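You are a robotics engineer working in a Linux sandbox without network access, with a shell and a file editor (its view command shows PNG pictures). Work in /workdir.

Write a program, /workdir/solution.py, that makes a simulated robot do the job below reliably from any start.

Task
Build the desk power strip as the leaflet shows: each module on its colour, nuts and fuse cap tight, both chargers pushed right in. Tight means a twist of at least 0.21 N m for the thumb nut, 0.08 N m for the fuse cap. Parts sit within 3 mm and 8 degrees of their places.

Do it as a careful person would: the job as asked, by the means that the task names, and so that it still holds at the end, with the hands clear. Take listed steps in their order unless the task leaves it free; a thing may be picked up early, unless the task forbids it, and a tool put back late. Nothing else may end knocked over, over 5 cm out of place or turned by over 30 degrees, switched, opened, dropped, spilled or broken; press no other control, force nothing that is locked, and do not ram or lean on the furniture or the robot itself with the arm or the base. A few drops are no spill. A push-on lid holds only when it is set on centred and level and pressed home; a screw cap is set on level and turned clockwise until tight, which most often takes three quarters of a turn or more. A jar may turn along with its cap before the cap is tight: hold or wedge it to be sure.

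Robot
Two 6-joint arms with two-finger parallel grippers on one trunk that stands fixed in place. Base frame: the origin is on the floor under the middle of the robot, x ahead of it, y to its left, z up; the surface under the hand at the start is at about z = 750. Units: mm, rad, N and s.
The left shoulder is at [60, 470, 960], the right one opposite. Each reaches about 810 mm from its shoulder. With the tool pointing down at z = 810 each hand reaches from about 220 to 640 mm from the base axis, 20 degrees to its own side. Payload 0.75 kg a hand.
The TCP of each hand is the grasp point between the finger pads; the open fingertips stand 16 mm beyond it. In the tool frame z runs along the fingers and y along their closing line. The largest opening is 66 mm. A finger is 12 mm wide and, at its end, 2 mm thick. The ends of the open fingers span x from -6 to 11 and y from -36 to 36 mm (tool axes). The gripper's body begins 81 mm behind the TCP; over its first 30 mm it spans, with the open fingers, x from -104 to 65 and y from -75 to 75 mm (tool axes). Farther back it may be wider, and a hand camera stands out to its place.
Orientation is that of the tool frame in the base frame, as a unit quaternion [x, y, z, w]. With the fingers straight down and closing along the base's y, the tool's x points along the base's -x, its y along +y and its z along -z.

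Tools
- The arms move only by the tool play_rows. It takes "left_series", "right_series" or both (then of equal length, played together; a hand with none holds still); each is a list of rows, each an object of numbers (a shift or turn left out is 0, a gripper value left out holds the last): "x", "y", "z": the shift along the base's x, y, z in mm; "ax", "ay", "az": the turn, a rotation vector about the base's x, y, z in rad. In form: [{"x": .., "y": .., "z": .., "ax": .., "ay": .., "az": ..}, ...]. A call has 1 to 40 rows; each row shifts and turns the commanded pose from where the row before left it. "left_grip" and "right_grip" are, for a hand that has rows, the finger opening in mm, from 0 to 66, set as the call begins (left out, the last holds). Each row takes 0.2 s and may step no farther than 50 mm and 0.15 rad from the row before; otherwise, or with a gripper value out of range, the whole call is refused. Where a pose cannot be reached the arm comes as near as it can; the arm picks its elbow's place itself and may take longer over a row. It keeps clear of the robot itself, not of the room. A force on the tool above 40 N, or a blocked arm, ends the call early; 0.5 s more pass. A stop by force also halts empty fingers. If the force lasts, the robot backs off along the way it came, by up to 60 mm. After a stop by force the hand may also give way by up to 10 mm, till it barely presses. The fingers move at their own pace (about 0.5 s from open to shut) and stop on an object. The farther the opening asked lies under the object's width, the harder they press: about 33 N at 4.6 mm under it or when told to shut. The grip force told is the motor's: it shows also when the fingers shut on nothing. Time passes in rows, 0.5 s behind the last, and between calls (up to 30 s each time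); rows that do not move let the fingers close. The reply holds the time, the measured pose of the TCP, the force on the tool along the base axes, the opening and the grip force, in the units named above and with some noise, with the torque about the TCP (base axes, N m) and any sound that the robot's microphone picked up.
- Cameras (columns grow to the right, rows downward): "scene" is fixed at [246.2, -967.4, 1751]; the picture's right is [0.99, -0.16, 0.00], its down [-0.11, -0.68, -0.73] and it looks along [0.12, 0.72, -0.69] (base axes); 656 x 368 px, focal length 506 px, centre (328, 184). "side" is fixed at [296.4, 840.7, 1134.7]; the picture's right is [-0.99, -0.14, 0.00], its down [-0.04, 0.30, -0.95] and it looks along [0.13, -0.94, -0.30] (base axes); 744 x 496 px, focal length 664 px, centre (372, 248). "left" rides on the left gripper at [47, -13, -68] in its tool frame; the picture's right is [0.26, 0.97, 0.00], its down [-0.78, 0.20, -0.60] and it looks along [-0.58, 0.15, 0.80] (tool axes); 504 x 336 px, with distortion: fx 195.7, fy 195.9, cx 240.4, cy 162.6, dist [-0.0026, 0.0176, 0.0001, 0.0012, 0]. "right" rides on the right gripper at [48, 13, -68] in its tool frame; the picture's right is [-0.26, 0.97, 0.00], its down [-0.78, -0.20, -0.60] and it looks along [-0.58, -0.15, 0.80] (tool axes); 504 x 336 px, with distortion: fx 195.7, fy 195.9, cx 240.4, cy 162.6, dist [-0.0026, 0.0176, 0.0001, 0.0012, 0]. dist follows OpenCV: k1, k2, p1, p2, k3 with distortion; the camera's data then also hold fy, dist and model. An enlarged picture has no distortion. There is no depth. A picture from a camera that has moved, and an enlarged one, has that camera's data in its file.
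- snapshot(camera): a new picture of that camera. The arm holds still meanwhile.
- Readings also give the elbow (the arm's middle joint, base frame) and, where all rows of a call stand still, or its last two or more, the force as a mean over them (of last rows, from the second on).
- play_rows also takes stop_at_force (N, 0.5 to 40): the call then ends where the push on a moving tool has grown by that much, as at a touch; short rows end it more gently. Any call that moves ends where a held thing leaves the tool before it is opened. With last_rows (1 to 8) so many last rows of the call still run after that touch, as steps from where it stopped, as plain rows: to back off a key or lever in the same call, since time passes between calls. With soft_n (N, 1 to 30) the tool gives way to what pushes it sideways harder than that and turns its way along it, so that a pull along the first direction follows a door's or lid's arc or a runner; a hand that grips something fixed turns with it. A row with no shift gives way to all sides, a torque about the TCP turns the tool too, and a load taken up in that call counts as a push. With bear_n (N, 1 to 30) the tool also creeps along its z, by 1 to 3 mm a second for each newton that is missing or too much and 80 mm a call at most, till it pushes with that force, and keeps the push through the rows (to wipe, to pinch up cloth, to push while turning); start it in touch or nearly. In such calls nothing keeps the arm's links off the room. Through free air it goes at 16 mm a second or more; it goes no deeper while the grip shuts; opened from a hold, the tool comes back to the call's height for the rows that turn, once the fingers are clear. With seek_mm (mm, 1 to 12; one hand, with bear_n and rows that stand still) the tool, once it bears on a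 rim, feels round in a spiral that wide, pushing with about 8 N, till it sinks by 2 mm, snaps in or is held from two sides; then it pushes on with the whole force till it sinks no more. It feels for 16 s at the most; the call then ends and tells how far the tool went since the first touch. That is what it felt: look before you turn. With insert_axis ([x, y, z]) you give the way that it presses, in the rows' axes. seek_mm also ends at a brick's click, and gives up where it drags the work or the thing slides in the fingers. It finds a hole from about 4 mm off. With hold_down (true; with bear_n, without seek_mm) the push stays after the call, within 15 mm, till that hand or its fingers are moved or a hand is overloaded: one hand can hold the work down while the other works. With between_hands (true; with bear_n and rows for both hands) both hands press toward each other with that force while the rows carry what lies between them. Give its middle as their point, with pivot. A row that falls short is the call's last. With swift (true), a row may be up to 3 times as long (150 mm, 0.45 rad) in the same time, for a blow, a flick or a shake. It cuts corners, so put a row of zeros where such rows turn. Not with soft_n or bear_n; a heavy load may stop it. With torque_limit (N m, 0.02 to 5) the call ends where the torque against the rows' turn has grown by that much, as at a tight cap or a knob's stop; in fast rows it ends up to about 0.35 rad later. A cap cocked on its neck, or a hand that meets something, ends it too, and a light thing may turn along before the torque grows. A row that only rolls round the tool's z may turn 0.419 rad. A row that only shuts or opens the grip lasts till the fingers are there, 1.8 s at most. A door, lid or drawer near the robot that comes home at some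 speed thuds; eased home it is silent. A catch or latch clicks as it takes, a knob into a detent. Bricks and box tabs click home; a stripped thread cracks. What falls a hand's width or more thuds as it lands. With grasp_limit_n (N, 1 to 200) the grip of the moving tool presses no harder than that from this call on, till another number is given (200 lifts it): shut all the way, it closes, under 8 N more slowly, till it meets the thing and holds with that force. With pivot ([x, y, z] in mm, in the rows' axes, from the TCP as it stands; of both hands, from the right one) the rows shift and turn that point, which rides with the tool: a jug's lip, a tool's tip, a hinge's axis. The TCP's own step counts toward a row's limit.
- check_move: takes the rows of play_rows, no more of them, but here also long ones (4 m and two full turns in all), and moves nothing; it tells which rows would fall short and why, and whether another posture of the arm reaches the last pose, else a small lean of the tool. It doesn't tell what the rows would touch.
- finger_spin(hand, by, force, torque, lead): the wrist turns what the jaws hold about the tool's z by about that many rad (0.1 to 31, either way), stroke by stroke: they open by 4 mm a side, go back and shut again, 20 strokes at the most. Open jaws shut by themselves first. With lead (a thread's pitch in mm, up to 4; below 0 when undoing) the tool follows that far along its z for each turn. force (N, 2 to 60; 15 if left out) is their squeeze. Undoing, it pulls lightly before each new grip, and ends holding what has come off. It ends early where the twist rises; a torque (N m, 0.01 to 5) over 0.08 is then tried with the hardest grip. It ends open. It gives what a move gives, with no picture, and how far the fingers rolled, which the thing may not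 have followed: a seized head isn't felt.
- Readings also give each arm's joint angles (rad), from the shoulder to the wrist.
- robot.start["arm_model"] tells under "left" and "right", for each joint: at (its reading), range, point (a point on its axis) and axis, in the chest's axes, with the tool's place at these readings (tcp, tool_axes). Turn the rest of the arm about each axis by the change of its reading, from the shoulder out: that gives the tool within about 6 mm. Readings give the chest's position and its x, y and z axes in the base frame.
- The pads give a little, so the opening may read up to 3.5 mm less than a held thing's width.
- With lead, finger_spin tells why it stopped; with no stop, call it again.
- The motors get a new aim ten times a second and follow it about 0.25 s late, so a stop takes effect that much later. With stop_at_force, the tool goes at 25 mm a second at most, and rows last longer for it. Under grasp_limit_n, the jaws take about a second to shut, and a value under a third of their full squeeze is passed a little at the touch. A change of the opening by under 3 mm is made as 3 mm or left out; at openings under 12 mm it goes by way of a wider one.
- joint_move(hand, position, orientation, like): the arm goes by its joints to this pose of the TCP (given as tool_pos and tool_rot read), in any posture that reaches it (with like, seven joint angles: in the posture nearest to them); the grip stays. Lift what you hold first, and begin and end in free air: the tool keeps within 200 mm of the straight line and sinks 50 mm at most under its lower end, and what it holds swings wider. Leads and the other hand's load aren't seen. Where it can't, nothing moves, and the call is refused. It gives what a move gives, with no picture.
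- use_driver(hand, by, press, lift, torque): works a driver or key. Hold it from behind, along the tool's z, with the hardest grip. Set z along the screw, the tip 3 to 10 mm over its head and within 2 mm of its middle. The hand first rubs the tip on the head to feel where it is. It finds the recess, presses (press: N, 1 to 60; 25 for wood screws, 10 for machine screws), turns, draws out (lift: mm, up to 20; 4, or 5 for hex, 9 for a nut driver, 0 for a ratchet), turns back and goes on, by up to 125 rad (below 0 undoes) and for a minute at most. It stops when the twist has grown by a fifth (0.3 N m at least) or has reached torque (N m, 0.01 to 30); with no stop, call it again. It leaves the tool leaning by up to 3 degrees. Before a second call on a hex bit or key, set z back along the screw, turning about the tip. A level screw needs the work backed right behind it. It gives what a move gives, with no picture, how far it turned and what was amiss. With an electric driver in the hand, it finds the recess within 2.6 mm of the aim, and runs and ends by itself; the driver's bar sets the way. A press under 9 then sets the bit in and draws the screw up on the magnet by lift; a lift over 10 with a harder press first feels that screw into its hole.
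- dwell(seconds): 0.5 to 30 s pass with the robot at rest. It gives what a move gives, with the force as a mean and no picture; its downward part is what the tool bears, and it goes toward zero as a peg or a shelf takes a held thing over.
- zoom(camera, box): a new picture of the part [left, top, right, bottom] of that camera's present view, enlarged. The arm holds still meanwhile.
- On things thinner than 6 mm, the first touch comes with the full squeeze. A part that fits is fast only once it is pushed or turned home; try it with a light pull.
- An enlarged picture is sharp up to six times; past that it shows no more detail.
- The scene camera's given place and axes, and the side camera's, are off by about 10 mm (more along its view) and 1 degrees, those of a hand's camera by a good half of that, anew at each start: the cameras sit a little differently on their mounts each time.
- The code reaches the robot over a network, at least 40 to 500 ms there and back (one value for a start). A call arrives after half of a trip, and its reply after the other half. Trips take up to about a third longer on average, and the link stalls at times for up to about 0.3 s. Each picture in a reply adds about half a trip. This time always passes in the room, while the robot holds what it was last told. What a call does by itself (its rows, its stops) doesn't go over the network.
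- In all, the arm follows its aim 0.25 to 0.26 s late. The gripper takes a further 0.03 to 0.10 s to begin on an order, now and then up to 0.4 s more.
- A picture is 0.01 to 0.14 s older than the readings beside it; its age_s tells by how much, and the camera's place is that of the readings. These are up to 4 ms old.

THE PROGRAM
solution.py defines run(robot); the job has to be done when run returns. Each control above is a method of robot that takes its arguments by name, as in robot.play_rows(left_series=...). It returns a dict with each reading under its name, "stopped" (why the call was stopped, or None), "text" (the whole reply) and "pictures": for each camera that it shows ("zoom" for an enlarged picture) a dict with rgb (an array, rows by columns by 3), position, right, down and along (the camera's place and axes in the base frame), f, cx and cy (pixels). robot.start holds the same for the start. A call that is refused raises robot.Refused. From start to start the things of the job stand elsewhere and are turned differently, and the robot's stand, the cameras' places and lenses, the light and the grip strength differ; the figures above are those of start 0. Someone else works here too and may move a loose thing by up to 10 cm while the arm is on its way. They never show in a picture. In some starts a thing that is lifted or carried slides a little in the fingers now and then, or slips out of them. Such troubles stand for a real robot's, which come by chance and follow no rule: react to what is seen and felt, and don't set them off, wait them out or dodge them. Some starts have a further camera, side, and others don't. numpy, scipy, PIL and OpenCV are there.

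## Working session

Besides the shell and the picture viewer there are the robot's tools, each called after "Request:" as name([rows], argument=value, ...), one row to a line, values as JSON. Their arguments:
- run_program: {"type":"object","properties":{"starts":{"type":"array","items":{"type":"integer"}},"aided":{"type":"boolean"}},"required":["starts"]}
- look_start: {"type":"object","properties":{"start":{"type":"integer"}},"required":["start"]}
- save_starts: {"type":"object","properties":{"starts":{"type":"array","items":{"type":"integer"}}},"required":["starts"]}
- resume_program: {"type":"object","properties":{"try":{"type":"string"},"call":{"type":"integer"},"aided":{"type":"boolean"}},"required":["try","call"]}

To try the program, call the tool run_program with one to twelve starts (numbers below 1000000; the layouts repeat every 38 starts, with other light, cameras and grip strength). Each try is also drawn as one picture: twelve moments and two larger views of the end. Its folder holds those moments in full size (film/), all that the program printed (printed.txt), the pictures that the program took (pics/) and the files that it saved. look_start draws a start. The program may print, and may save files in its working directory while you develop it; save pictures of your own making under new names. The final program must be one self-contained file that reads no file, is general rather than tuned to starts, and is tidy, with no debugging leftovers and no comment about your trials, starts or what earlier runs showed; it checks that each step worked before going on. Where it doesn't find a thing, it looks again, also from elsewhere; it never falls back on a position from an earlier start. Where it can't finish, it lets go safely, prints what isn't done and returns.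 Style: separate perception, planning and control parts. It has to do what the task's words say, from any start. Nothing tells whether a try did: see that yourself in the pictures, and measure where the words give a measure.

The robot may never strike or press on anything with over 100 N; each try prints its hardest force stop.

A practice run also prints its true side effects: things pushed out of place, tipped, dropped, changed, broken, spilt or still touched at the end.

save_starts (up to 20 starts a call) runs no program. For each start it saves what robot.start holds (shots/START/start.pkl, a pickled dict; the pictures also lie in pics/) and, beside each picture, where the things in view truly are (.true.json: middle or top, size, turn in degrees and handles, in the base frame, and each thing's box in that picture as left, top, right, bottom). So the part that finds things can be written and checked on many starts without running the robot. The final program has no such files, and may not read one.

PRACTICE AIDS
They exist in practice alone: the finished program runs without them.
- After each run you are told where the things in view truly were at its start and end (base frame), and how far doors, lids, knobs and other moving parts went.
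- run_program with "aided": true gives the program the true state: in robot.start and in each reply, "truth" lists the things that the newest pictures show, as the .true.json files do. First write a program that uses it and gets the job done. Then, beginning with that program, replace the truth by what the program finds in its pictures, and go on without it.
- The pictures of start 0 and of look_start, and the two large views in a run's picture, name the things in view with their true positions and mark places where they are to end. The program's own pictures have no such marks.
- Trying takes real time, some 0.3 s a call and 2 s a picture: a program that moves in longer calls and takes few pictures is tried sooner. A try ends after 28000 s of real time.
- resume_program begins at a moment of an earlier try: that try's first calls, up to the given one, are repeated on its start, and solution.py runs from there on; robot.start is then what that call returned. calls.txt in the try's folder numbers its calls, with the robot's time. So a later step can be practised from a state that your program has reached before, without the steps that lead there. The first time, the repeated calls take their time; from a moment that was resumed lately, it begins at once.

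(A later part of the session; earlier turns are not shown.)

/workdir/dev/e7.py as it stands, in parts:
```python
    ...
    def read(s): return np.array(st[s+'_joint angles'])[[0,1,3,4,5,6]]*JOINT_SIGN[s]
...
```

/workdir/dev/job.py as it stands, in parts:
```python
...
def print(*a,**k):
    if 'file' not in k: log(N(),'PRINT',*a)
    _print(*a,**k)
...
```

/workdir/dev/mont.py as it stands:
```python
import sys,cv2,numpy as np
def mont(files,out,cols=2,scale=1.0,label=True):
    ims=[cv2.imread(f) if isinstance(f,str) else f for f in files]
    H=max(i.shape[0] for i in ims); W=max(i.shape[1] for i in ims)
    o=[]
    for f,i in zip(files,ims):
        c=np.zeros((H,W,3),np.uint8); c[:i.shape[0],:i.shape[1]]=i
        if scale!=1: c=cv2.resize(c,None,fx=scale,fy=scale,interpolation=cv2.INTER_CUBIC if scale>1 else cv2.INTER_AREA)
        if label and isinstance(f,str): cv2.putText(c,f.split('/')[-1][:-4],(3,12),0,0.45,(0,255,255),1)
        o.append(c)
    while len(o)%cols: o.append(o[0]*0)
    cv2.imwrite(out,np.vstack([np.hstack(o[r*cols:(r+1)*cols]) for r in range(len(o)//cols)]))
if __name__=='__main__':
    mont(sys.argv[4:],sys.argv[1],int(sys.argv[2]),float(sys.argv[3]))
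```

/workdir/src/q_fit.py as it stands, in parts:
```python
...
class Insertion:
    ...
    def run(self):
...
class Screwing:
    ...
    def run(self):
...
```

```bash
cd /workdir && cat dev/lib.py dev/job.py dev/show.py; cat dev/t33.py | head -70; ls dev
```

```text
import sys; sys.path.insert(0,"/workdir/dev")
import glob,json,pickle,os,sys,time
for _f in sorted(glob.glob('/workdir/src/[a-z]_*.py')): exec(compile(open(_f).read(),_f,'exec'))
from mont import mont
np.set_printoptions(suppress=True,linewidth=200,precision=2)
def load_picture(f):
    j=json.load(open(f[:-4]+'.json')); j['rgb']=cv2.imread(f)[...,::-1].copy(); return j
def things(i):
    th=[]
    for f in sorted(glob.glob(f'/workdir/shots/{i%38}/pics/*.true.json')):
        for t in json.load(open(f))['things']:
            if 'tilt' in t and all(t['centre']!=u['centre'] for u in th): th.append(t)
    return th
def overlay(view,bodies,z=2,robot=False,gamma=0.7,others=True):
    im=cv2.resize((255*(view.rgb[...,::-1]/255.)**gamma).astype(np.uint8),None,fx=z,fy=z,interpolation=cv2.INTER_CUBIC)
    def dots(P,c):
        for p in (view.project(P)+0.5)*z-0.5:
            if abs(p).max()<5000: cv2.circle(im,tuple(np.round(p*4).astype(int)),3,c,-1,cv2.LINE_AA,2)
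    for k,(sh,T) in enumerate(bodies):
        dots(visible_edges(view,sh,T,[b for j,b in enumerate(bodies) if j!=k and others])[0],(255,0,255))
    if robot:
        for sh,T in view.robot: dots(apply(T,sh.skin[np.abs(sh.normals).sum(1)==0]),(0,255,255))
    return im
exec(open('/workdir/dev/harness.py').read().replace("LOG=open('dev.txt','a')","LOG=sys.stdout"))
def calls(run):
    f=open(run+'/log.pkl','rb'); out=[]
    while True:
        try: out.append(pickle.load(f))
        except Exception: return out
def view_at(run,n,cell=None):
    """rebuilds the view of call n"""
    L=calls(run); cs=sorted(int(os.path.basename(f)[1:-4]) for f in glob.glob(run+'/c*.pkl'))
    if cell is None: cell,_=load(run+'/c%d.pkl'%max(c for c in cs if c<n))
    rd=dict(cell.link.readings)
    for e in L:
        if e['n']<=n: rd.update({k:v for k,v in e.items() if k!='pictures'})
    e=[e for e in L if e['n']==n][0]; cam=e['call'][1]['camera']; pic=dict(list(e['pictures'].values())[0])
    order=[x['n'] for x in L if x['pictures']]
    fs=sorted(glob.glob(run+'/pics/*.png'),key=lambda f:int(os.path.basename(f).split('_')[0]))
    for f in fs:
        j=json.load(open(f[:-4]+'.json'))
        if np.allclose(j['position'],pic['position'],atol=.051) and abs(j['f']-pic['f'])<.06 and abs(j['cx']-pic['cx'])<.06: pic['rgb']=cv2.imread(f)[...,::-1].copy(); break
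    v=cell.rig.view(pic,cam,rd); v.n=n; return cell,v


# ---- logging and checkpoints round the real job
D57=np.array((1,1,1,57.3,57.3,57.3)); G=globals(); SPY=[None]
def N(): return SPY[0].n if SPY[0] else 0
def name_of(shape): return next((k for k,v in SHAPES.items() if v is shape),'strip')
def shot(view,shape,T,others,tag):
    im=(255*(view.rgb[...,::-1]/255.)**0.6).astype(np.uint8).copy()
    for p in view.project(visible_edges(view,shape,T,others)[0]):
        if abs(p).max()<5000: cv2.circle(im,tuple(np.round(p*4).astype(int)),2,(255,0,255),-1,cv2.LINE_AA,2)
    os.makedirs('o',exist_ok=True); cv2.imwrite(f'o/{view.n:04d}_{tag}.jpg',im)
def wrap_fn(owner,name,after=None,before=None):
    f=G[name] if owner is None else getattr(owner,name)
    def g(*a,**k):
        if before: before(*a,**k)
        r=f(*a,**k)
        if after: after(r,*a,**k)
        return r
    if owner is None: G[name]=g
    else: setattr(owner,name,g)
View.n=0
def _pic(v,*a,**k): v.n=N()
wrap_fn(Cell,'picture',_pic)
def _track(f,shape,T,views,sigma,spread,sweep,others=(),centre=None,axes=None,**k):
    c=pose(shape.centre if centre is None else centre); who=sys._getframe(2).f_code.co_name
    log(N(),' ',who,name_of(shape),'+'.join(v.camera[0] for v in views),'d',(difference(f.pose@c,T@c)*D57).round(1),'sup %.2f'%f.support,f.count)
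    for v in views[:2]: shot(v,shape,f.pose,others,name_of(shape).replace(' ','')+('' if v is views[0] else '2'))
wrap_fn(None,'track',_track)
def _fit(f,shape,T,views,sigma,reach,others=(),centre=None,*a,**k):
    who=sys._getframe(2).f_code.co_name
    if who in('sight_strip','sight_fitted'):
        c=pose(shape.centre if centre is None else centre)
        log(N(),' ',who,name_of(shape),views[0].camera[0],'d',(difference(f.pose@c,T@c)*D57).round(1)[:3],'sup %.2f'%f.support,f.count); shot(views[0],shape,f.pose,others,'m'+name_of(shape).replace(' ',''))
wrap_fn(None,'fit_pose',_fit)
def _ident(s,kind,point,views,board,others,usual,seats=()):
    if sys._getframe(2).f_code.co_name=='inspect' and s.pose is not None:
        log(N(),'  inspect',kind,usual,'score %.2f'%s.score,apply(inverse(board),apply(s.pose,SHAPES[kind].centre)).round(0),'tilt %.0f'%(tilt_of(s.pose)/DEG))
        for v in views: shot(v,SHAPES[kind],s.pose,others,'i%d'%usual)
wrap_fn(None,'identify',_ident)
wrap_fn(None,'find_parts',lambda r,kinds,views,board,o:log(N(),'  found',len(r),'of',len(kinds),[(s.kind,round(float(s.score),2),apply(inverse(board),apply(s.pose,SHAPES[s.kind].centre)).astype(int).tolist(),int(tilt_of(s.pose)/DEG)) for s in r]))
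wrap_fn(None,'hollowness',lambda r,*a:r is not None and log(N(),'  hollow %.2f'%r))
wrap_fn(None,'pocket_places',lambda r,*a:log('pockets',r==POCKETS))
def _plan(r,cell,part,spare):
    log(N(),'PLAN',part.kind,spare,apply(inverse(cell.board.pose),part.middle).astype(int),r and ' '.join('%s:%s%.0f/w%.0f'%(s.action,s.side[0],180-tilt_of(s.pose@s.grasp.tool)/DEG,s.grasp.width) for s in r))
wrap_fn(None,'plan_for',_plan)
def _rows(r,hand,rows,**k):
    if r['stopped'] or 'heard' in r['text']: log(N(),'  STOP',hand.side,(r['stopped'] or '')[:110],[l for l in r['text'].split('\n') if 'heard' in l])
wrap_fn(Hand,'play_rows',_rows)
wrap_fn(Hand,'arrive',lambda r,h,g,w:sys._getframe(2).f_code.co_name!='turn_once' and w<5 and log(N(),'  arrive',(difference(h.pose,g)*D57).round(1)))
wrap_fn(Hand,'shut_on',lambda r,h,w:(not r or sys._getframe(2).f_code.co_name!='turn_once') and log(N(),'  shut',h.side,w,h.opening,h.reading('grip_force')))
def _go(r,s,height,*a):
    T=inverse(s.goal(0))@s.hand.pose@s.hand.grip
    log(N(),'  go %.1f'%height,'at',T[:3,3].round(1),(rotvec(T)*57.3).round(1),'off %.1f'%s.place()[0],'Fz',s.hand.reading('ft_force')[2])
wrap_fn(Insertion,'go',_go)
wrap_fn(Insertion,'plug_in',lambda r,s:(_go(r,s,-2),log(N(),'  plugged',r)))
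wrap_fn(Insertion,'feel_in',lambda r,s,f:_go(r,s,-1))
wrap_fn(Insertion,'look',lambda r,s:_go(r,s,0))
wrap_fn(Insertion,'post_witness',lambda r,s:log(N(),'  witness',s.witness and (apply(s.witness.pose,s.cell.rig.mount(s.witness.side)[:3,3])-s.mouth(s.far)).round(0)))
wrap_fn(Screwing,'run',before=lambda s:log(N(),'SCREW',s.part.kind,s.stroke.side,'lean %.0f'%(180-tilt_of(s.grasp.tool)/DEG),'%.1f rad'%(s.stroke.first-s.stroke.last)))
wrap_fn(Screwing,'hold_down',lambda r,s:log(N(),'  hold',apply(inverse(s.cell.housing.pose),apply(s.cell.other(s.hand).pose,FINGERTIP)).round(1),'lean %.0f'%(180-tilt_of(s.cell.other(s.hand).pose)/DEG),s.cell.other(s.hand).reading('ft_force')))
wrap_fn(Screwing,'sweep',lambda r,s,end,pitch=0,**k:k and log(N(),'  turned %.2f'%(s.stroke.first-s.spin()),'z %.1f'%s.part.seat[2],'tool off',(difference(s.hand.pose,s.tool(s.spin()))*D57).round(1),'open',s.hand.opening,'twist %.2f'%Screwing_twist(s)))
Screwing_twist=Screwing.twist; TW=[]
wrap_fn(Screwing,'twist',lambda r,s:TW.append(round(r,2)))
wrap_fn(Screwing,'cinch',lambda r,s:log(N(),'  cinch',s.is_tight(),TW,s.hand.opening,s.hand.reading('grip_force')),lambda s:TW.clear())
wrap_fn(None,'fuse_in_stand',lambda r,T,views,o:log(N(),'  stood %.2f'%r.score,difference(r.pose,T)[:3].round(1)))
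wrap_fn(None,'banding',lambda r,*a:sys._getframe(3).f_code.co_name!='identify' and log(N(),'  banding %.2f'%r))
wrap_fn(None,'sight_from_side',lambda r,c,p,e,*a:log(N(),'  side',p.kind,e,r is not None and (p.seat+r).round(1)))
wrap_fn(None,'find_leaflet',lambda r,*a:log('leaflet',r is not None))
for _n in ('set_down','inspect','search','relocate_long','confirm','hand_over','lay'): wrap_fn(None,_n,before=lambda *a,_n=_n:log(N(),_n.upper(),getattr(a[1],'kind','')))
_print=print
def print(*a,**k):
    if 'file' not in k: log(N(),'PRINT',*a)
    _print(*a,**k)
def _checkpoint(cell,parts):
    cell.first_views=[]
    for v in cell.frames.values(): v.rgb=None
    save('c%d'%N(),(cell,N()))
wrap_fn(None,'advance',before=_checkpoint)
_run=run
def run(robot):
    spy=SPY[0]=Spy(robot); t0=time.process_time()
    if RESUME:
        cell,spy.n=load(RESUME,spy); cell.link.robot=spy
        class Made:
            def __new__(c,r): return cell
        G['Cell']=Made; G['survey']=lambda c:None; G['take_stock']=lambda c,v:None
    G['LEAFLET_STEPS']=LEAFLET_STEPS[:UPTO]; G['MOST_TROUBLES']=TROUBLES
    _run(spy)
    _print('calls',spy.n,'cpu %.0f'%(time.process_time()-t0))
exec(open('/workdir/dev/lib.py').read())
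run,a,b=sys.argv[1],int(sys.argv[2]),int(sys.argv[3]); sides=sys.argv[4:] or SIDES
for e in calls('runs/'+run):
    if a<=e['n']<=b:
        c=e['call']; A=c[1]; s=''
        for side in SIDES:
            if side+'_series' in A:
                r=A[side+'_series']; s+=f"{side} {len(r)} rows {np.array([[x.get(k,0) for k in ('x','y','z','ax','ay','az')] for x in r]).sum(0).round(2)}"
        print(e['n'],c[0][:4],s,{k:v for k,v in A.items() if 'series' not in k and k!='box'}, (e.get('stopped') or '')[:90])
        for side in sides:
            if side+'_tool_pos' in e and side+'_series' in A: print('     ',e[side+'_tool_pos'],'F',e[side+'_ft_force'],'o',e[side+'_opening'],'q',e[side+'_joint angles'],'t',e['time_s'])
        extra=[l for l in e.get('text','').split('\n') if any(w in l for w in ('short','heard','reach','could not','felt','went'))]
        if extra: print('      ',extra)
src=open('/workdir/dev/t32.py').read(); exec(src[:src.index('K=np.array')])
def trace(run,s):
    S=segments(run,s); L=calls(run); k=-1; out=[]; cmd=None
    for e in L:
        A=e['call'][1]
        if s+'_tool_pos' not in e or s+'_series' not in A: continue
        T=tool_reading(e,s); q=joints_for(s,T)
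        if k+1<len(S) and S[k+1]['n']==e['n']:
            k+=1; cmd=None if S[k]['d'] is None else fix(T,S[k]['d']); last=q; continue
        if cmd is None: continue
        aims=[joints_for(s,cmd)]
        for r in A[s+'_series']: cmd=nudged(cmd,np.array([r.get(x,0) for x in ('x','y','z','ax','ay','az')])); aims.append(joints_for(s,cmd))
        J=jacobian(s,q,T[:3,3]); J[:3]/=1000
        out.append(dict(n=e['n'],aims=np.array(aims),q=q,q0=last,g=weight_torques(s,q),tau=J.T@np.r_[e[s+'_ft_force'],e[s+'_wrist_torque']],F=np.array(e[s+'_ft_force']),z=T[2,3],opt=list(A),open=e[s+'_opening'])); last=q
    return out
if __name__=='__main__':
  TR={(run[5:],s):trace(run,s) for run in sorted(glob.glob('runs/03[12]_*')) for s in SIDES}
  pickle.dump(TR,open('/tmp/TR.pkl','wb'))
  for key,tr in TR.items():
    if not key[0].startswith('032'): continue
    row=[]
    for j in (0,1,2,4):
        vals={1:[],-1:[]}
        for t in tr:
            a=t['aims'][:,j]; mv=t['q'][j]-t['q0'][j]
            if t['q'][4]<0.45 or abs(mv)<0.012 or len(a)<2: continue
            sg=np.sign(mv)
            if (np.diff(a)*sg>-1e-3).all() and (t['z']>850 or sg<0 or j!=1): vals[sg].append((a[-1]-t['q'][j]-SAG[j]*t['g'][j])*1e3)
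        row.append(' '.join('%5.1f±%3.1f'%(np.median(v),1.48*np.median(abs(np.array(v)-np.median(v)))) for v in (vals[1],vals[-1])))
    print(key[0][-2:],key[1][0],' | '.join(row))
an9.py
build.py
c1.py
c2.py
c3.py
c4.py
c5.py
c6.py
c7.py
cal.pkl
cal2.pkl
cal3.pkl
core.py
d1.py
d2.py
d3.py
dims.py
e1.py
e10.py
e2.py
e3.py
e4.py
e5.py
e6.py
e7.py
e8.py
e9.py
harness.py
job.py
lib.py
lint.py
m.png
m2.png
mont.py
old_shape.py
plot.py
scenes0.png
scenes1.png
scenes2.png
scenes3.png
show.py
sub.py
t1.py
t10.py
t11.py
t12.py
t13.py
t14.py
t15.py
t16.py
t17.py
t18.py
t19.py
t2.py
t20.py
t21.py
t22.py
t23.py
t24.py
t25.py
t26.py
t27.py
t28.py
t3.py
t30.py
t31.py
t32.py
t33.py
t4.py
t5.py
t6.py
t7.py
t8.py
t9.py
tr.py
x1.py
x2.py
x3.py
xlib.py
xt.py
```

```bash
cd /workdir && cat runs/032_start50/printed.txt | head -30; grep -n "nut" runs/032_start50/dev.txt | cut -c1-190 | head -70
```

```text
Trying again: the nut has left the right hand.
Trying again: the nut is not where it was.
Trying again: the nut is not where it was.
Trying again: the nut is not where it was.
Trying again: the nut is not where it was.
Trying again: the nut is not where it was.
Giving up: the nut could not be fitted.
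Not done: fuse, cap, charger, charger, nut.
calls 475 cpu 56
7:41   found 11 of 11 [('charger', 0.88, [270, 94, 30], 0), ('charger', 0.92, [345, 94, 30], 1), ('network module', 0.78, [-406, 0, 15], 11), ('charging module', 0.77, [-266, 110, 17], 1), (
218:254 PLAN nut 13.0 [ 66 -23   8] pick:r10/w28 seat:r10/w28
219:258   sight_loose nut r d [-0.1 -1.4  1.2 -0.1 -0.3 -0.2] sup 0.88 141
220:260   sight_loose nut r d [ 0.1  0.2 -0.1  0.   0.   0. ] sup 0.87 141
223:266   sight_load nut r d [ 0.8  0.5  0.  -0.5 -0.1  0.1] sup 0.93 102
224:266 PLAN nut 13.0 [ 68 -22  45] seat:r10/w28
225:267 PRINT Trying again: the nut has left the right hand.
226:269 PLAN nut 13.0 [-156 -148    8] pick:l0/w28 seat:l0/w28
227:273   sight_loose nut l d [-1.2  0.6  1.6 -0.1 -0.4 -0. ] sup 0.80 139
228:275   sight_loose nut l d [ 0.1 -0.1 -0.1  0.1 -0.3  0.1] sup 0.83 140
231:282   sight_load nut l d [ 0.2 -0.4 -0.5 -0.1 -0.2 -0. ] sup 0.81 114
232:282 PLAN nut 13.0 [-156 -149   51] seat:l0/w28
238:287   sight_load nut l+r d [ 0.1  0.1  0.2  0.4  0.5 -0.1] sup 0.77 235
245:290   sight_load nut l+r d [ 0.2 -0.1 -0.4  0.  -0.4 -0.1] sup 0.83 226
252:293   sight_load nut l+r d [ 0.1 -0.  -0.1  0.1 -0.1 -0.1] sup 0.83 224
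262:299   sight_load nut l+r d [-0.4  0.1  0.5  0.1 -0.2 -0.1] sup 0.84 222
265:303   sight_fitted nut l d [-1.1  0.4  0.5] sup 0.83 141
266:303 SCREW nut left lean 0 5.4 rad
269:312   sight_fitted nut l d [-0.3  0.   0.4] sup 0.88 140
283:346   sight_fitted nut l d [-0.3  0.   0.5] sup 0.89 141
294:374   sight_fitted nut l d [-0.5 -0.1 -0.1] sup 0.90 141
303:405   sight_fitted nut l d [-1.  -0.2 -0.1] sup 0.76 163
304:405   side nut 22 [-194.8   -1.    46.8]
305:405 INSPECT nut
306:411   inspect nut True score 0.00 [86. 15. 22.] tilt 31
307:411   inspect nut False score 0.00 [101.   6.  61.] tilt 131
308:411 SEARCH nut
309:415   found 1 of 1 [('nut', 0.65, [33, -19, 8], 29)]
310:415 INSPECT nut
311:420   inspect nut True score 0.29 [ 30. -26.  10.] tilt 161
312:420   inspect nut False score 0.54 [ 33. -22.  17.] tilt 150
313:420 PLAN nut 13.0 [ 32 -22  17] pick:l16/w28 pass:r81/w28 seat:r0/w28
314:423   sight_loose nut l d [-0.8  0.2 -2.7  4.2 -3.7 11.8] sup 0.42 168
315:423 PRINT Trying again: the nut is not where it was.
316:426 INSPECT nut
317:431   inspect nut True score 0.46 [ 37. -21.  12.] tilt 167
318:431   inspect nut False score 0.56 [ 33. -21.  16.] tilt 150
319:431 PLAN nut 13.0 [ 33 -21  16] pick:l16/w28 pass:r83/w28 seat:r0/w28
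320:434   sight_loose nut l d [ 0.4  0.6  0.  -2.3  1.2 -5.8] sup 0.48 164
321:436   sight_loose nut l d [ 1.2  0.6 -0.9  2.2 -2.5  7.7] sup 0.46 138
322:436 PRINT Trying again: the nut is not where it was.
323:439 INSPECT nut
324:444   inspect nut True score 0.45 [ 39. -19.   8.] tilt 173
325:444   inspect nut False score 0.56 [ 33. -22.  17.] tilt 150
326:444 PLAN nut 13.0 [ 32 -21  16] pick:l16/w28 pass:r83/w28 seat:r0/w28
327:447   sight_loose nut l d [ 0.8  0.7 -0.2 -2.1  0.8 -4.8] sup 0.47 164
328:447 PRINT Trying again: the nut is not where it was.
329:450 INSPECT nut
330:455   inspect nut True score 0.42 [ 37. -20.  12.] tilt 169
331:455   inspect nut False score 0.55 [ 33. -22.  18.] tilt 150
332:455 PLAN nut 13.0 [ 32 -22  17] pick:l16/w28 pass:r81/w28 seat:r0/w28
333:458   sight_loose nut l d [ 0.4  1.1 -0.5  2.6 -4.4  9.7] sup 0.38 169
334:458 PRINT Trying again: the nut is not where it was.
335:461 INSPECT nut
336:466   inspect nut True score 0.32 [ 29. -26.  12.] tilt 159
337:466   inspect nut False score 0.56 [ 33. -21.  16.] tilt 150
338:466 PLAN nut 13.0 [ 32 -21  16] pick:l16/w28 pass:r83/w28 seat:r0/w28
339:469   sight_loose nut l d [ 0.4  0.3 -0.1 -2.   1.  -5. ] sup 0.48 164
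340:469 PRINT Trying again: the nut is not where it was.
341:472 PRINT Giving up: the nut could not be fitted.
342:475 PRINT Not done: fuse, cap, charger, charger, nut.
```

```bash
cd /workdir && sed -n 175,274p src/d_kit.py
```

```text
def leaflet_shape():
    """The leaflet on its stand, about the middle of its lower edge, with its panels and their boldest drawings."""
    def on_sheet(across, up):
        return np.array([across, up * math.sin(30 * DEG), up * math.cos(30 * DEG)])

    shape = Shape(8.0, 4000.0)
    shape.solid([on_sheet(x, up) + y * EY for x in (-216, 216) for up, y in ((0, 0), (312, 0), (312, 45), (0, 200))])
    for x in (-210, 210):
        shape.line(on_sheet(x, 5), on_sheet(x, 302))
    for x in (-67, 67):
        shape.line(on_sheet(x, 15), on_sheet(x, 270), 0.3)
    for up in (100, 185, 270):
        shape.line(on_sheet(-200, up), on_sheet(200, up), 0.3)
    for a, b in (((74, 50), (194, 50)), ((-58, 66), (58, 45)), ((-190, 142), (-72, 124)), ((-190, 226), (-72, 208))):
        for edge in (-7, 7):
            shape.line(on_sheet(a[0], a[1] + edge), on_sheet(b[0], b[1] + edge), 2.0)
    return shape


def finger_shape(sign):
    """The finger on this side of the tool's y, as it stands when the jaws are shut."""
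    slices = [[(x, sign * y, z) for x in xs for y in ys] for z, xs, ys in (
        (16, (-2, 8.7), (0, 1.3)), (-27, (-24, 19.5), (4.3, 25)), (-36, (-28.5, 28), (5.2, 27.5)),
        (-46, (-32, 29.5), (6, 28)), (-56, (-27, 24), (7, 28)), (-81, (-26, 19), (7, 28)))]
    shape = Shape()
    shape.solid(np.vstack(slices[:2]))
    shape.grain = 9.0
    shape.solid(np.vstack(slices[1:5]))
    shape.solid(np.vstack(slices[4:]))
    return shape


def palm_shape(side):
    """The gripper's rail, body, camera and bracket, in the tool's frame."""
    shape = Shape(grain=14.0)
    shape.box((2.5, 0, -96), (66, 150, 30))
    shape.box((0, 0, -165), (66, 80, 110))
    shape.box((55, -13 if side == "left" else 13, -80), (24, 24, 24))
    shape.solid([(x, y, z) for y in (-25, 25) for x, z in ((-104, -112), (-90, -84), (-30, -115),
                                                         (-30, -145), (-62, -145))])
    return shape


def link_shape(length):
    shape = Shape(grain=25.0)
    shape.box((0, 0, length / 2), (64, 76, length + 60), 10.0)
    return shape


def kit_shape():
    """The board with the housing on it."""
    shape = board_shape()
    shape.join(housing_shape(), np.array(ON_BOARD["housing"], float))
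    return shape


def trunk_shape():
    """The plate that the arms stand on, and its post."""
    shape = Shape(grain=400.0)
    shape.box((-30, 0, 805), (420, 1220, 60))
    shape.prism(-200, 0, 45, 835, 1400)
    return shape


def foot_shape():
    """The base of an arm, about its shoulder."""
    shape = Shape(grain=400.0)
    shape.prism(0, 0, 80, -127, 30)
    return shape


SHAPES = {"board": board_shape(), "kit": kit_shape(), "housing": housing_shape(), "stud": stud_shape(),
          "cover": cover_shape(), "nut": nut_shape(), "fuse": fuse_shape(), "cap": cap_shape(),
          "charger": charger_shape(), "stood fuse": stood_fuse_shape(), "fuse body": fuse_body_shape(),
          "leaflet": leaflet_shape(), **{kind: module_shape(kind) for kind in POCKETS}}
FINGERS = {sign: finger_shape(sign) for sign in (-1, 1)}
PALMS = {side: palm_shape(side) for side in SIDES}
LINK = link_shape(FOREARM)
TRUNK = (trunk_shape(), np.eye(4))
FEET = {side: (foot_shape(), pose(SHOULDER[side])) for side in SIDES}


def gripper_bodies(side, tool, opening):
    """The two fingers and the palm, each as a shape with its pose."""
    fingers = [(FINGERS[sign], shifted(tool, tool[:3, 1] * sign * opening / 2)) for sign in (-1, 1)]
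    return fingers + [(PALMS[side], tool)]


def link_bodies(side, q):
    """The forearm and the upper arm."""
    _, points, axes = chain(side, q)
    bodies = []
    for a, b, across in ((points[2], points[3], axes[4]), (points[1], points[2], axes[1])):
        along = unit(b - a)
        bodies.append((LINK, pose(a, np.c_[cross(across, along), across, along])))
    return bodies


def arm_bodies(side, q, opening):
    return gripper_bodies(side, forward(side, q), opening) + link_bodies(side, q)
```

```bash
cd /workdir && ls runs/032_start50/o | grep -E "^04(1|2|3)" | head -30; python3 - <<'E'
exec(open('/workdir/dev/lib.py').read())
fs=sorted(glob.glob('runs/032_start50/o/04[123]*'))
fs=[f for f in fs if 'i0' in f or 'nut' in f][:9]
print(fs); mont('/tmp/m.jpg',3,1.0,fs) if False else None
import subprocess; subprocess.run(['python3','dev/mont.py','/tmp/m.jpg','3','1']+fs)
E
sed -n 1,175p src/d_kit.py
```

```text
0411_i0.jpg
0411_i1.jpg
0418_i0.jpg
0418_i1.jpg
0420_i0.jpg
0420_i1.jpg
0423_nut.jpg
0429_i0.jpg
0429_i1.jpg
0431_i0.jpg
0431_i1.jpg
0434_nut.jpg
0436_nut.jpg
['runs/032_start50/o/0411_i0.jpg', 'runs/032_start50/o/0418_i0.jpg', 'runs/032_start50/o/0420_i0.jpg', 'runs/032_start50/o/0423_nut.jpg', 'runs/032_start50/o/0429_i0.jpg', 'runs/032_start50/o/0431_i0.jpg', 'runs/032_start50/o/0434_nut.jpg', 'runs/032_start50/o/0436_nut.jpg']


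# ======================================================================================
# The kit and the robot as shapes. A part's frame has its origin under its middle.
# ======================================================================================

TABLE_Z, BOARD_Z = 750.0, 756.0
BOARD_SIZE = np.array([800.0, 340.0])
POCKETS = {"fuse module": [-140.0], "switch module": [-84.0], "socket module": [-28.0, 28.0],
           "charging module": [84.0], "network module": [140.0]}
POCKET_XS = sorted(x for xs in POCKETS.values() for x in xs)
POCKET_FLOOR, HOUSING_TOP, STUD_X, STUD_TOP = 14.2, 34.0, 195.0, 64.0
MODULE_TOP, NECK_TOP, COVER_THICKNESS = 34.0, 48.0, 12.0
PIN_Y, PIN_LENGTH = 9.5, 14.0
ON_BOARD = {"housing": (0, 35, 0), "cover": (0, 130, 0)}
STANDS = {"charger": ((270, 95), (345, 95)), "fuse": ((270, 10),)}
IN_STAND = {"charger": 2.0, "fuse": 0.0}
FUSE_STAND = (9.0, 0.0, 10.0)
COLOURS = {"fuse module": "yellow", "switch module": "red", "socket module": "white", "charging module": "green",
           "network module": "blue", "nut": "yellow", "fuse": "white", "cap": "black", "charger": "black"}
ROUND = ("nut", "fuse", "cap")

# How a part goes in: what it goes on or into, and the heights in the housing at which it
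# begins to enter, at which the hand lets go of it, and at which it ends.
Fitting = collections.namedtuple("Fitting", "mate entry left rest")
FITTINGS = {**dict.fromkeys(POCKETS, Fitting(None, HOUSING_TOP, POCKET_FLOOR, POCKET_FLOOR)),
            "cover": Fitting("stud", STUD_TOP, 48.0, HOUSING_TOP),
            "nut": Fitting("stud", STUD_TOP, 54.7, HOUSING_TOP + COVER_THICKNESS),
            "fuse": Fitting("fuse module", POCKET_FLOOR + NECK_TOP, 48.0, 48.0),
            "cap": Fitting("fuse module", POCKET_FLOOR + NECK_TOP, 53.3, 49.0),
            "charger": Fitting("socket module", POCKET_FLOOR + MODULE_TOP, 34.2, 34.2)}

# A thread's pitch, the twist that the task asks for, and the twist to aim at, in N m.
Thread = collections.namedtuple("Thread", "pitch tight aim")
THREADS = {"nut": Thread(1.25, 0.21, 0.38), "cap": Thread(3.0, 0.08, 0.2)}

# The rotations in which a part lies still, and those in which it is mostly found.
UPRIGHT, ON_SIDE, ON_EDGE, UPSIDE_DOWN = np.eye(3), rot(-90 * DEG * EY), rot(90 * DEG * EX), rot(math.pi * EY)
RESTS = {"nut": (UPRIGHT, UPSIDE_DOWN), "fuse": (ON_SIDE,), "cap": (UPRIGHT, ON_SIDE, UPSIDE_DOWN),
         "charger": (ON_SIDE, ON_EDGE, UPSIDE_DOWN), "cover": (UPRIGHT,),
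         **{kind: (UPRIGHT, ON_SIDE, ON_EDGE, UPSIDE_DOWN) for kind in POCKETS}}
USUAL_RESTS = {kind: rests[:2 if kind in ("nut", "cap") else 1] for kind, rests in RESTS.items()}


def board_shape():
    """The board with the stands of the chargers and the fuse."""
    shape = Shape(6.0, 60.0)
    shape.block((0, 0, -3), (*BOARD_SIZE, 6), 1.0, top=2.0, sides=0, bottom=0.6)
    shape.spacing, shape.grain = 3.0, 8.0
    for x, y in STANDS["charger"]:
        shape.block((x, y, 8), (36, 44, 16), top=0.7, sides=0.7, bottom=0.4)
    shape.tube(*STANDS["fuse"][0], *FUSE_STAND, bottom=0.5)
    return shape


def ladder(shape, opening, low, high):
    """The bars of a frame with six openings."""
    middle, height = (low + high) / 2, high - low
    for sign in (-1, 1):
        shape.box((0, sign * (29 + opening[1] / 2) / 2, middle), (430, 29 - opening[1] / 2, height))
    ends = [-215] + [x + sign * opening[0] / 2 for x in POCKET_XS for sign in (-1, 1)] + [215]
    for a, b in zip(ends[::2], ends[1::2]):
        shape.box(((a + b) / 2, 0, middle), (b - a, 58, height))


def stud_shape():
    shape = Shape(1.5)
    shape.tube(0, 0, 4, HOUSING_TOP, STUD_TOP - 1, top=0, sides=0.5, bottom=0.15)
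    shape.ring((0, 0, STUD_TOP), 3, 0.5)
    return shape


def housing_shape():
    shape = Shape(3.0, 8.0)
    ladder(shape, (43.4, 46), 2.5, HOUSING_TOP)
    shape.box((0, 0, POCKET_FLOOR / 2 + 1.25), (430, 58, POCKET_FLOOR - 2.5))
    shape.frame((0, 0, HOUSING_TOP / 2 + 1.25), (430, 58, HOUSING_TOP - 2.5), sides=0.3, bottom=0.3)
    for x in POCKET_XS:
        shape.rectangle(np.array((x, 0, POCKET_FLOOR + 0.1)), (24, 24, 0), 2.0)
        shape.rectangle(np.array((x, 0, POCKET_FLOOR + 0.1)), (43.3, 45.9, 0), 0.2)
        shape.rectangle(np.array((x, 0, HOUSING_TOP)), (45, 48.3, 0), 0.3)
        shape.rectangle(np.array((x, -29.2, 18)), (26.3, 0, 9), 1.5)
    for x in (-STUD_X, STUD_X):
        shape.join(stud_shape(), x * EX)
    return shape


def cover_shape():
    shape = Shape(3.0, 8.0)
    ladder(shape, (37.1, 41.2), 0, COVER_THICKNESS)
    shape.frame((0, 0, COVER_THICKNESS / 2), (430, 58, COVER_THICKNESS), sides=0.6, bottom=0.4)
    for x in POCKET_XS:
        shape.rectangle(np.array((x, 0, COVER_THICKNESS)), (37.1, 41.2, 0))
    for x in (-STUD_X, STUD_X):
        shape.ring((x, 0, COVER_THICKNESS), 5, 1.5)
    return shape


def module_shape(kind):
    shape = Shape()
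    shape.box((0, 0, 9.8), (42, 45, 19.6))
    shape.frame((0, 0, 10.8), (42, 45, 17.6), 0.5, bottom=0.5)
    shape.block((0, 0, 25), (35, 38, 18), 1.2, bottom=0)
    face = np.array((0, 0, MODULE_TOP + 0.1))
    if kind == "fuse module":
        shape.tube(0, 0, 8, MODULE_TOP, NECK_TOP - 0.6, top=0)
        shape.ring((0, 0, NECK_TOP), 7.4, 0.5)
        shape.ring((0, 0, NECK_TOP), 3.9)
    if kind == "switch module":
        shape.rectangle(face, (18, 28, 0))
        shape.block(face + 1.4 * EZ, (14, 24, 3), 0.5, sides=0, bottom=0)
    if kind == "socket module":
        shape.ring(face, 16.3, 0.3)
    for sign in (-1, 1):
        if kind == "socket module":
            shape.ring(face + sign * PIN_Y * EY, 2.4, 2.0)
        if kind == "charging module":
            shape.rectangle(face + sign * 9 * EY, (13.3, 6, 0))
        if kind == "network module":
            shape.rectangle(face + sign * 9.4 * EY, (14.7, 11.9, 0))
    return shape


def nut_shape():
    shape = Shape(1.2)
    shape.tube(0, 0, 14, 6, 16.3, top=0, bottom=0.5)
    shape.tube(0, 0, 8.5, 0, 6, top=0, bottom=0.5)
    shape.ring((0, 0, 17), 13.3)
    shape.ring((0, 0, 17), 4.15, 1.5)
    shape.ring((0, 0, 0), 4.15)
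    return shape


def fuse_shape():
    shape = Shape(0.8, 2.0)
    shape.tube(0, 0, 3.15, 0, 32, top=1.5, bottom=1.5)
    for z in (6, 26):
        shape.ring((0, 0, z), 3.15, 0.5)
    return shape


def fuse_body_shape():
    """The white part of the fuse, between its metal ends."""
    shape = Shape(0.8, 2.0)
    shape.tube(0, 0, 3.15, 8, 24)
    return shape


def cap_shape():
    shape = Shape(1.2)
    shape.tube(0, 0, 13, 0, 33, top=0.5)
    shape.prism(0, 0, 11.2, 33, 36)
    shape.ring((0, 0, 36), 11.2)
    shape.ring((0, 0, 0), 8.6)
    return shape


def charger_shape():
    shape = Shape(1.2)
    shape.block((0, 0, PIN_LENGTH + 20), (26, 36, 40), 4.0)
    shape.rectangle(np.array((0, 0, PIN_LENGTH + 40.1)), (4.2, 9.2, 0), 2.0)
    for y in (-PIN_Y, PIN_Y):
        shape.tube(0, y, 2, 1, PIN_LENGTH, top=0, bottom=0.5)
    return shape


def stood_fuse_shape():
    """The fuse together with its stand."""
    shape = Shape(1.2)
    shape.tube(0, 0, *FUSE_STAND, bottom=0.5)
    shape.join(fuse_shape(), np.zeros(3))
    return shape


def leaflet_shape():
```

View /tmp/m.jpg

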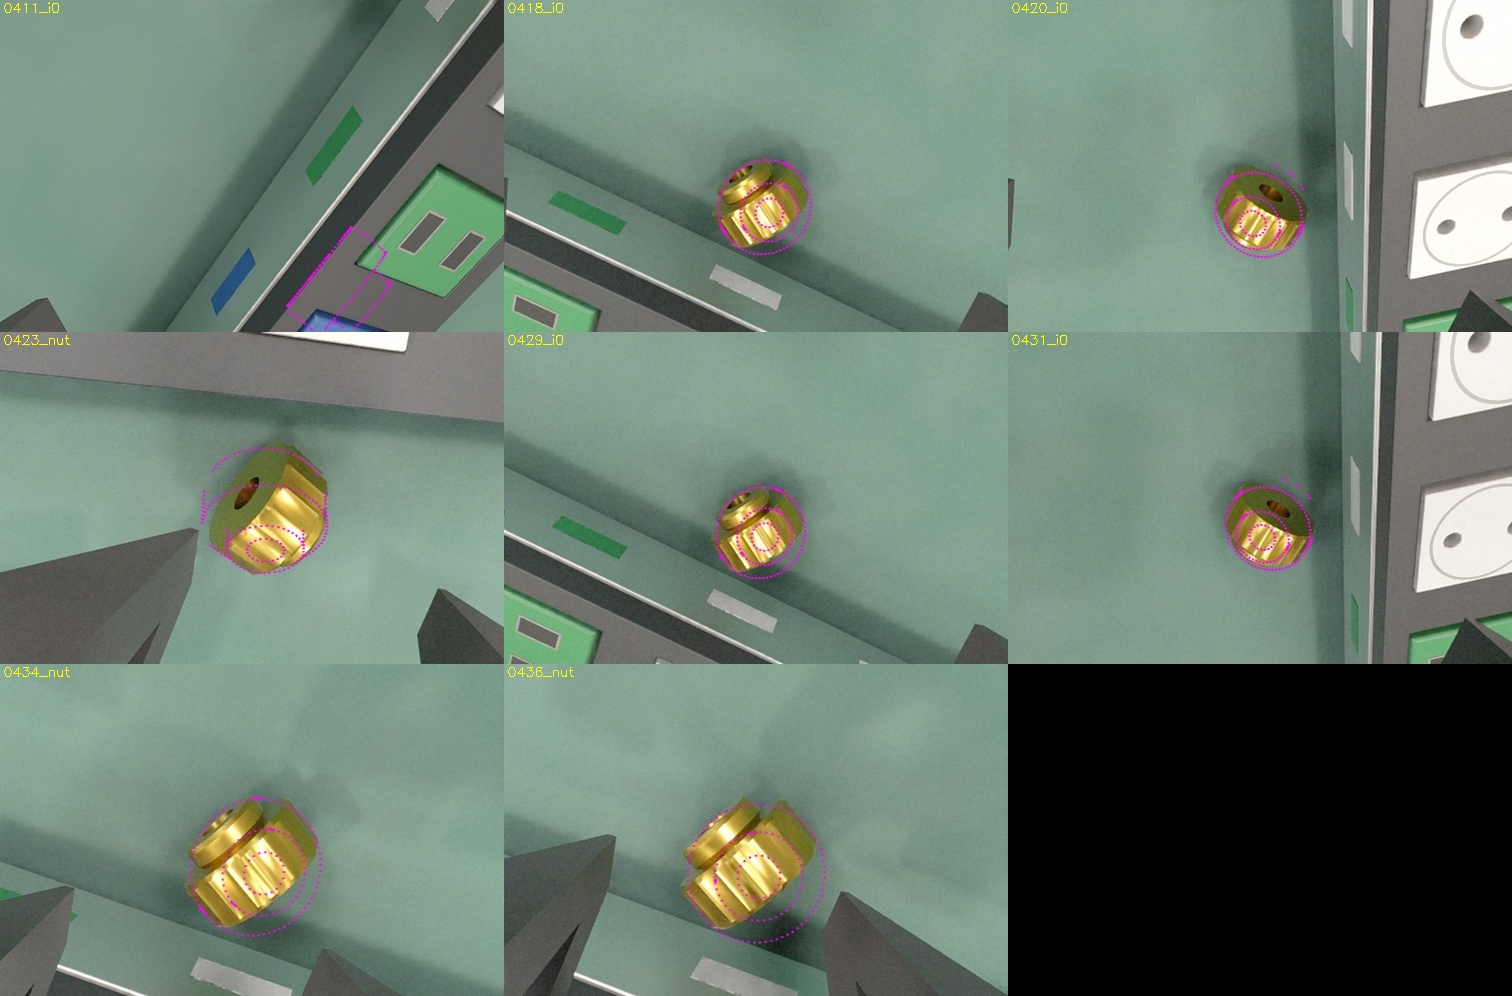

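```bash
cd /workdir && cat runs/032_start52/printed.txt | head -30; awk '/PLAN cover/{f=1} f' runs/032_start52/dev.txt | cut -c1-170 | head -120
```

```text
Trying again: the cover does not go into its seat.
Trying again: the cover does not go into its seat.
Trying again: the hands find no way to take the cover to its seat.
Trying again: the hands find no way to take the cover to its seat.
Trying again: the hands find no way to take the cover to its seat.
Trying again: the hands find no way to take the cover to its seat.
Giving up: the cover could not be fitted.
Not done: nut, nut, fuse, cap, charger, charger, cover.
calls 380 cpu 48
238 PLAN cover 13.0 [  0 130   6] pick:l38/w19 seat:l38/w19
242   sight_loose cover l d [-0.7  0.6 -0.6 -0.3  0.1  0.2] sup 0.82 242
244   sight_loose cover l d [-0.3 -0.2  0.5  0.3 -0.   0.1] sup 0.75 253
247   arrive [ 0.5  0.7 -0.4  0.2 -0.2  0. ]
248   shut left 19 18.2 23.7
251   sight_load cover l d [-2.8  1.3 -0.3 -0.2 -0.6  0.2] sup 0.88 218
251 PLAN cover 13.0 [ -3 124  41] seat:l37/w19
254   witness [   1. -153.  100.]
256   sight_strip strip l d [-0.4  0.8  1.7 -0.   0.1  0.2] sup 0.58 54
256   sight_strip strip r d [-0.4  0.4 -0.2  0.1  0.4 -0.2] sup 0.77 54
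256   sight_strip stud r d [0.  0.1 0.1] sup 0.91 58
256   sight_load cover l+r d [0.  0.1 0.3 0.3 0.3 0.1] sup 0.87 433
256   go 0.0 at [ 3.3 -0.2 88.7] [-0.5  0.5 -0.4] off 3.7 Fz 1.8
257   go 80.0 at [ 1.2 -2.4 76.9] [-0.5  0.5 -0.3] off 3.6 Fz 2.6
259   sight_strip strip l d [ 0.8 -0.8  0.3 -0.   0.1  0. ] sup 0.71 67
259   sight_strip strip r d [-1.   0.7 -0.5  0.1  0.6 -0.2] sup 0.82 48
259   sight_strip stud r d [-0.1 -0.1 -0. ] sup 0.82 52
259   sight_load cover l+r d [ 0.1 -0.  -0.1  0.1 -0.2  0. ] sup 0.88 443
259   go 0.0 at [ 1.  -1.3 78.3] [-0.2  0.5 -0.3] off 2.4 Fz 2.6
260   go 73.0 at [-2.1 -0.2 68.1] [-0.   0.2 -0.1] off 2.2 Fz 2.9
262   sight_strip strip l d [-0.1 -0.4  0.9  0.1  0.1  0.1] sup 0.71 58
262   sight_strip strip r d [-1.3  1.8 -1.   0.2  0.5 -0.2] sup 0.86 48
262   sight_strip stud r d [0.  0.2 0.1] sup 0.86 35
262   sight_load cover l+r d [-0.  -0.5 -0.   0.2 -0.1  0. ] sup 0.83 446
262   go 0.0 at [-1.3  1.6 67.2] [-0.   0.2 -0.1] off 2.2 Fz 2.9
263   go 62.0 at [-2.2  0.6 63.4] [0.  0.1 0.2] off 2.5 Fz 4.1
264   go 56.0 at [-0.   2.3 63.6] [ 0.8 -0.2 -0.5] off 4.0 Fz 6.9
267   sight_strip strip l d [-0.9  0.7  1.1 -0.  -0.   0.1] sup 0.77 28
267   sight_strip strip r d [-1.   0.9 -0.5 -0.1  0.3 -0.3] sup 0.88 57
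267   sight_strip stud r d [ 0.1  0.2 -0. ] sup 0.81 63
267   sight_load cover l+r d [-0.2  0.1  0.2  0.3  0.4 -0.2] sup 0.86 426
267   go 0.0 at [ 2.   5.  84.9] [ 0.3  0.3 -0.7] off 7.8 Fz -7.8
268   go 84.9 at [-0.5  2.2 86.8] [ 0.1 -0.5  0.2] off 3.0 Fz -6.7
269   go 80.0 at [-0.9  1.6 83.9] [ 0.4 -0.2  0. ] off 1.9 Fz 2.1
271   sight_strip strip l d [ 0.2  1.6  1.8 -0.1  0.1 -0.1] sup 0.64 39
271   sight_strip strip r d [-0.5 -0.4 -0.6 -0.   0.4 -0.2] sup 0.87 51
271   sight_strip stud r d [0.  0.3 0. ] sup 0.82 63
271   sight_load cover l+r d [ 0.2  0.5 -0.  -0.4  0.2 -0.1] sup 0.84 427
271   go 0.0 at [ 1.3  3.  83.7] [ 0.4 -0.6 -0. ] off 3.4 Fz 2.1
272   go 73.0 at [-0.8 -0.7 70.8] [-0.3  0.1  0.2] off 1.7 Fz 3.7
274   sight_strip strip l d [ 0.3 -2.2  0.8  0.   0.2  0.1] sup 0.72 45
274   sight_strip strip r d [-1.   1.8 -0.7  0.1  0.4 -0.3] sup 0.76 40
274   sight_strip stud r d [0.1 0.2 0.1] sup 0.78 45
274   sight_load cover l+r d [ 0.  -0.7 -0.1  0.4 -0.1  0.1] sup 0.84 451
274   go 0.0 at [-0.9  0.5 72. ] [0.  0.2 0.1] off 1.2 Fz 3.7
275   go 68.0 at [ 0.2 -1.2 68. ] [ 0.1 -0.  -0.3] off 2.2 Fz 3.3
276   go 62.0 at [ 0.  -1.5 63.4] [-0.   0.2 -0.3] off 2.6 Fz 4.5
277   go 56.0 at [ 0.3  0.2 63.2] [ 0.5  0.2 -0. ] off 0.4 Fz 12.9
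280   sight_strip strip l d [ 0.2  0.3  0.4 -0.   0.1  0. ] sup 0.72 46
280   sight_strip strip r d [-1.2  1.1 -0.5  0.   0.7 -0.3] sup 0.89 47
280   sight_strip stud r d [-0.1  0.3  0.1] sup 0.87 63
280   sight_load cover l+r d [-0.2  0.2 -0.  -0.  -0.2 -0.1] sup 0.86 436
280   go 0.0 at [ 0.8  1.  83.6] [ 0.4  0.5 -0.3] off 2.1 Fz -8.2
281   go 80.0 at [ 0.8 -1.6 82.1] [ 0.1 -0.1 -0.3] off 2.9 Fz -3.6
283   sight_strip strip l d [ 0.5 -0.1  0.5 -0.   0.1 -0.2] sup 0.70 55
283   sight_strip strip r d [-0.9  1.5 -0.4 -0.   0.4 -0.1] sup 0.88 46
283   sight_strip stud r d [-0.   0.2  0.1] sup 0.91 63
283   sight_load cover l+r d [ 0.   0.   0.1  0.   0.4 -0. ] sup 0.85 441
283   go 0.0 at [ 1.9 -0.7 82.3] [-0.2 -0.2 -0.1] off 2.2 Fz -3.6
284   go 73.0 at [-0.   0.8 79.3] [ 0.3 -0.5  0.1] off 1.2 Fz 2.9
286   sight_strip strip l d [ 1.3  2.8 -3.3 -0.   0.1 -0. ] sup 0.72 44
286   sight_strip strip r d [-2.3 -1.3 -0.5 -0.1  0.6 -0.1] sup 0.89 45
286   sight_strip stud r d [-0.1  0.2 -0. ] sup 0.85 63
286   sight_load cover l+r d [ 0.4  0.7 -1.   0.3 -0.7  0.1] sup 0.75 429
286   go 0.0 at [ 3.1  1.8 82.5] [ 1.2 -0.4  0.2] off 4.0 Fz 2.9
287   go 68.0 at [-0.7 -1.4 65.4] [-0.   0.7 -0.3] off 2.6 Fz 3.1
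288   go 62.0 at [-0.  -0.6 62.4] [ 0.1  0.6 -0.7] off 2.8 Fz 4.6
289   go 56.0 at [ 1.2  0.1 59.4] [ 0.4  0.6 -1.3] off 4.6 Fz 6.6
290 PRINT Trying again: the cover does not go into its seat.
293 PLAN cover 13.0 [  1  41 118] seat:l37/w19
296   witness [  -1. -153.   98.]
298   sight_strip strip l d [-1.9 -2.6  0.5 -0.   0.   0.2] sup 0.88 26
298   sight_strip strip r d [-1.1  0.9 -0.5  0.   0.6 -0.3] sup 0.42 75
298   sight_strip stud r d [-0.1  0.5  0.2] sup 0.82 51
298   sight_load cover l+r d [-0.3 -0.5  0.6  2.3 -0.6  0.5] sup 0.87 460
298   go 0.0 at [-2.6  3.5 93.2] [ 0.9  1.9 -0. ] off 4.3 Fz 1.8
299   go 80.0 at [ 1.1 -0.4 78.6] [-0.   0.2  0.4] off 1.9 Fz 2.9
301   sight_strip strip l d [ 1.1 -0.1  0.5 -0.   0.1 -0.3] sup 0.68 64
301   sight_strip strip r d [-0.9  1.6 -0.4  0.   0.2 -0. ] sup 0.85 42
301   sight_strip stud r d [0.  0.2 0.1] sup 0.86 54
301   sight_load cover l+r d [ 0.  -0.3  0.1 -0.   0.5 -0. ] sup 0.85 458
301   go 0.0 at [ 2.5  0.4 78.7] [-0.4  0.   0.6] off 3.4 Fz 2.9
302   go 73.0 at [ 1.2 -0.1 76.4] [ 0.1 -0.1 -0.1] off 1.3 Fz 2.3
304   sight_strip strip l d [-0.   0.2  0.5  0.   0.1  0.1] sup 0.69 55
304   sight_strip strip r d [-0.9  1.  -0.7  0.1  0.3 -0.1] sup 0.88 32
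304   sight_strip stud r d [-0.   0.2 -0. ] sup 0.79 50
304   sight_load cover l+r d [ 0.1  0.  -0.2 -0.1 -0.1 -0. ] sup 0.86 457
304   go 0.0 at [ 2.2  1.5 76.1] [ 0.4 -0.3 -0.3] off 3.4 Fz 2.3
305   go 68.0 at [ 0.1 -1.7 63.8] [-0.4  0.3 -0.2] off 2.4 Fz 2.0
306   go 62.0 at [-0.2  0.4 63.9] [0.3 0.1 0. ] off 0.6 Fz 3.4
307   go 56.0 at [ 0.6  2.2 63.5] [ 0.8  0.1 -0.2] off 2.9 Fz 7.4
310   sight_strip strip l d [-0.8  0.3  0.4  0.  -0.   0.2] sup 0.99 12
310   sight_strip strip r d [-1.   1.  -0.5 -0.   0.4 -0.3] sup 0.86 48
310   sight_strip stud r d [-0.1  0.1  0.1] sup 0.94 59
310   sight_load cover l+r d [-0.2  0.2  0.2  0.1 -0.  -0. ] sup 0.86 421
310   go 0.0 at [ 2.3  6.7 90.3] [ 1.1 -0.2 -0.2] off 7.8 Fz -7.4
311   go 90.3 at [ 1.3  1.9 94.4] [ 0.4 -0.6 -0.1] off 2.5 Fz -6.5
312   go 80.0 at [ 0.2  0.1 82.2] [ 0.4 -0.1 -0.1] off 0.5 Fz 1.9
314   sight_strip strip l d [ 0.9 -0.7  0.7 -0.   0.1 -0.2] sup 0.68 48
314   sight_strip strip r d [-0.9  1.8 -0.7  0.   0.3 -0.1] sup 0.85 42
314   sight_strip stud r d [-0.1  0.2  0.1] sup 0.84 63
314   sight_load cover l+r d [ 0.1 -0.2 -0.  -0.1  0.2 -0. ] sup 0.86 447
314   go 0.0 at [ 1.1  1.1 82. ] [ 0.4 -0.3  0.1] off 1.8 Fz 1.9
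315   go 73.0 at [-1.7 -2.7 66.5] [-0.6  0.7  0.2] off 3.6 Fz 2.1
317   sight_strip strip l d [-0.2  1.2 -0.2 -0.1  0.2  0.2] sup 0.68 59
317   sight_strip strip r d [-1.5  1.5 -0.9  0.2  0.2 -0.3] sup 0.90 39
317   sight_strip stud r d [ 0.1 -0.1  0. ] sup 0.93 29
317   sight_load cover l+r d [ 0.2  0.3 -0.1 -0.  -0.1  0.1] sup 0.85 461
317   go 0.0 at [ 0.5 -0.7 67.5] [-0.3  0.5 -0.1] off 1.1 Fz 2.1
318   go 62.0 at [ 3.1 -1.  67.7] [ 0.4 -0.5 -0.3] off 3.7 Fz 4.0
319   go 56.0 at [ 3.5 -0.5 64.6] [ 0.6 -0.1 -1. ] off 5.2 Fz 7.1
322   sight_strip strip l d [ 0.8 -0.5 -0.  -0.1  0.2 -0.2] sup 0.67 50
322   sight_strip strip r d [-1.3  1.4 -0.6 -0.2 -0.2  0. ] sup 0.78 47
322   sight_strip stud r d [ 0.1 -0.1  0.1] sup 0.91 58
322   sight_load cover l+r d [-0.1 -0.2  0.1  0.5  0.5  0.1] sup 0.85 455
322   go 0.0 at [ 4.6 -0.4 87.7] [ 0.2 -0.1 -1.2] off 6.3 Fz -7.3
323   go 87.7 at [ 0.2 -0.4 89. ] [-0.   0.2 -0. ] off 0.6 Fz -6.3
324   go 80.0 at [ 0.2  0.7 84.8] [ 0.4 -0.3  0.3] off 1.9 Fz 3.1
326   sight_strip strip l d [ 0.   1.2 -2.   0.1  0.1  0.2] sup 0.69 38
326   sight_strip strip r d [-2.1  0.8 -0.6  0.1  0.9 -0.5] sup 0.84 49
```

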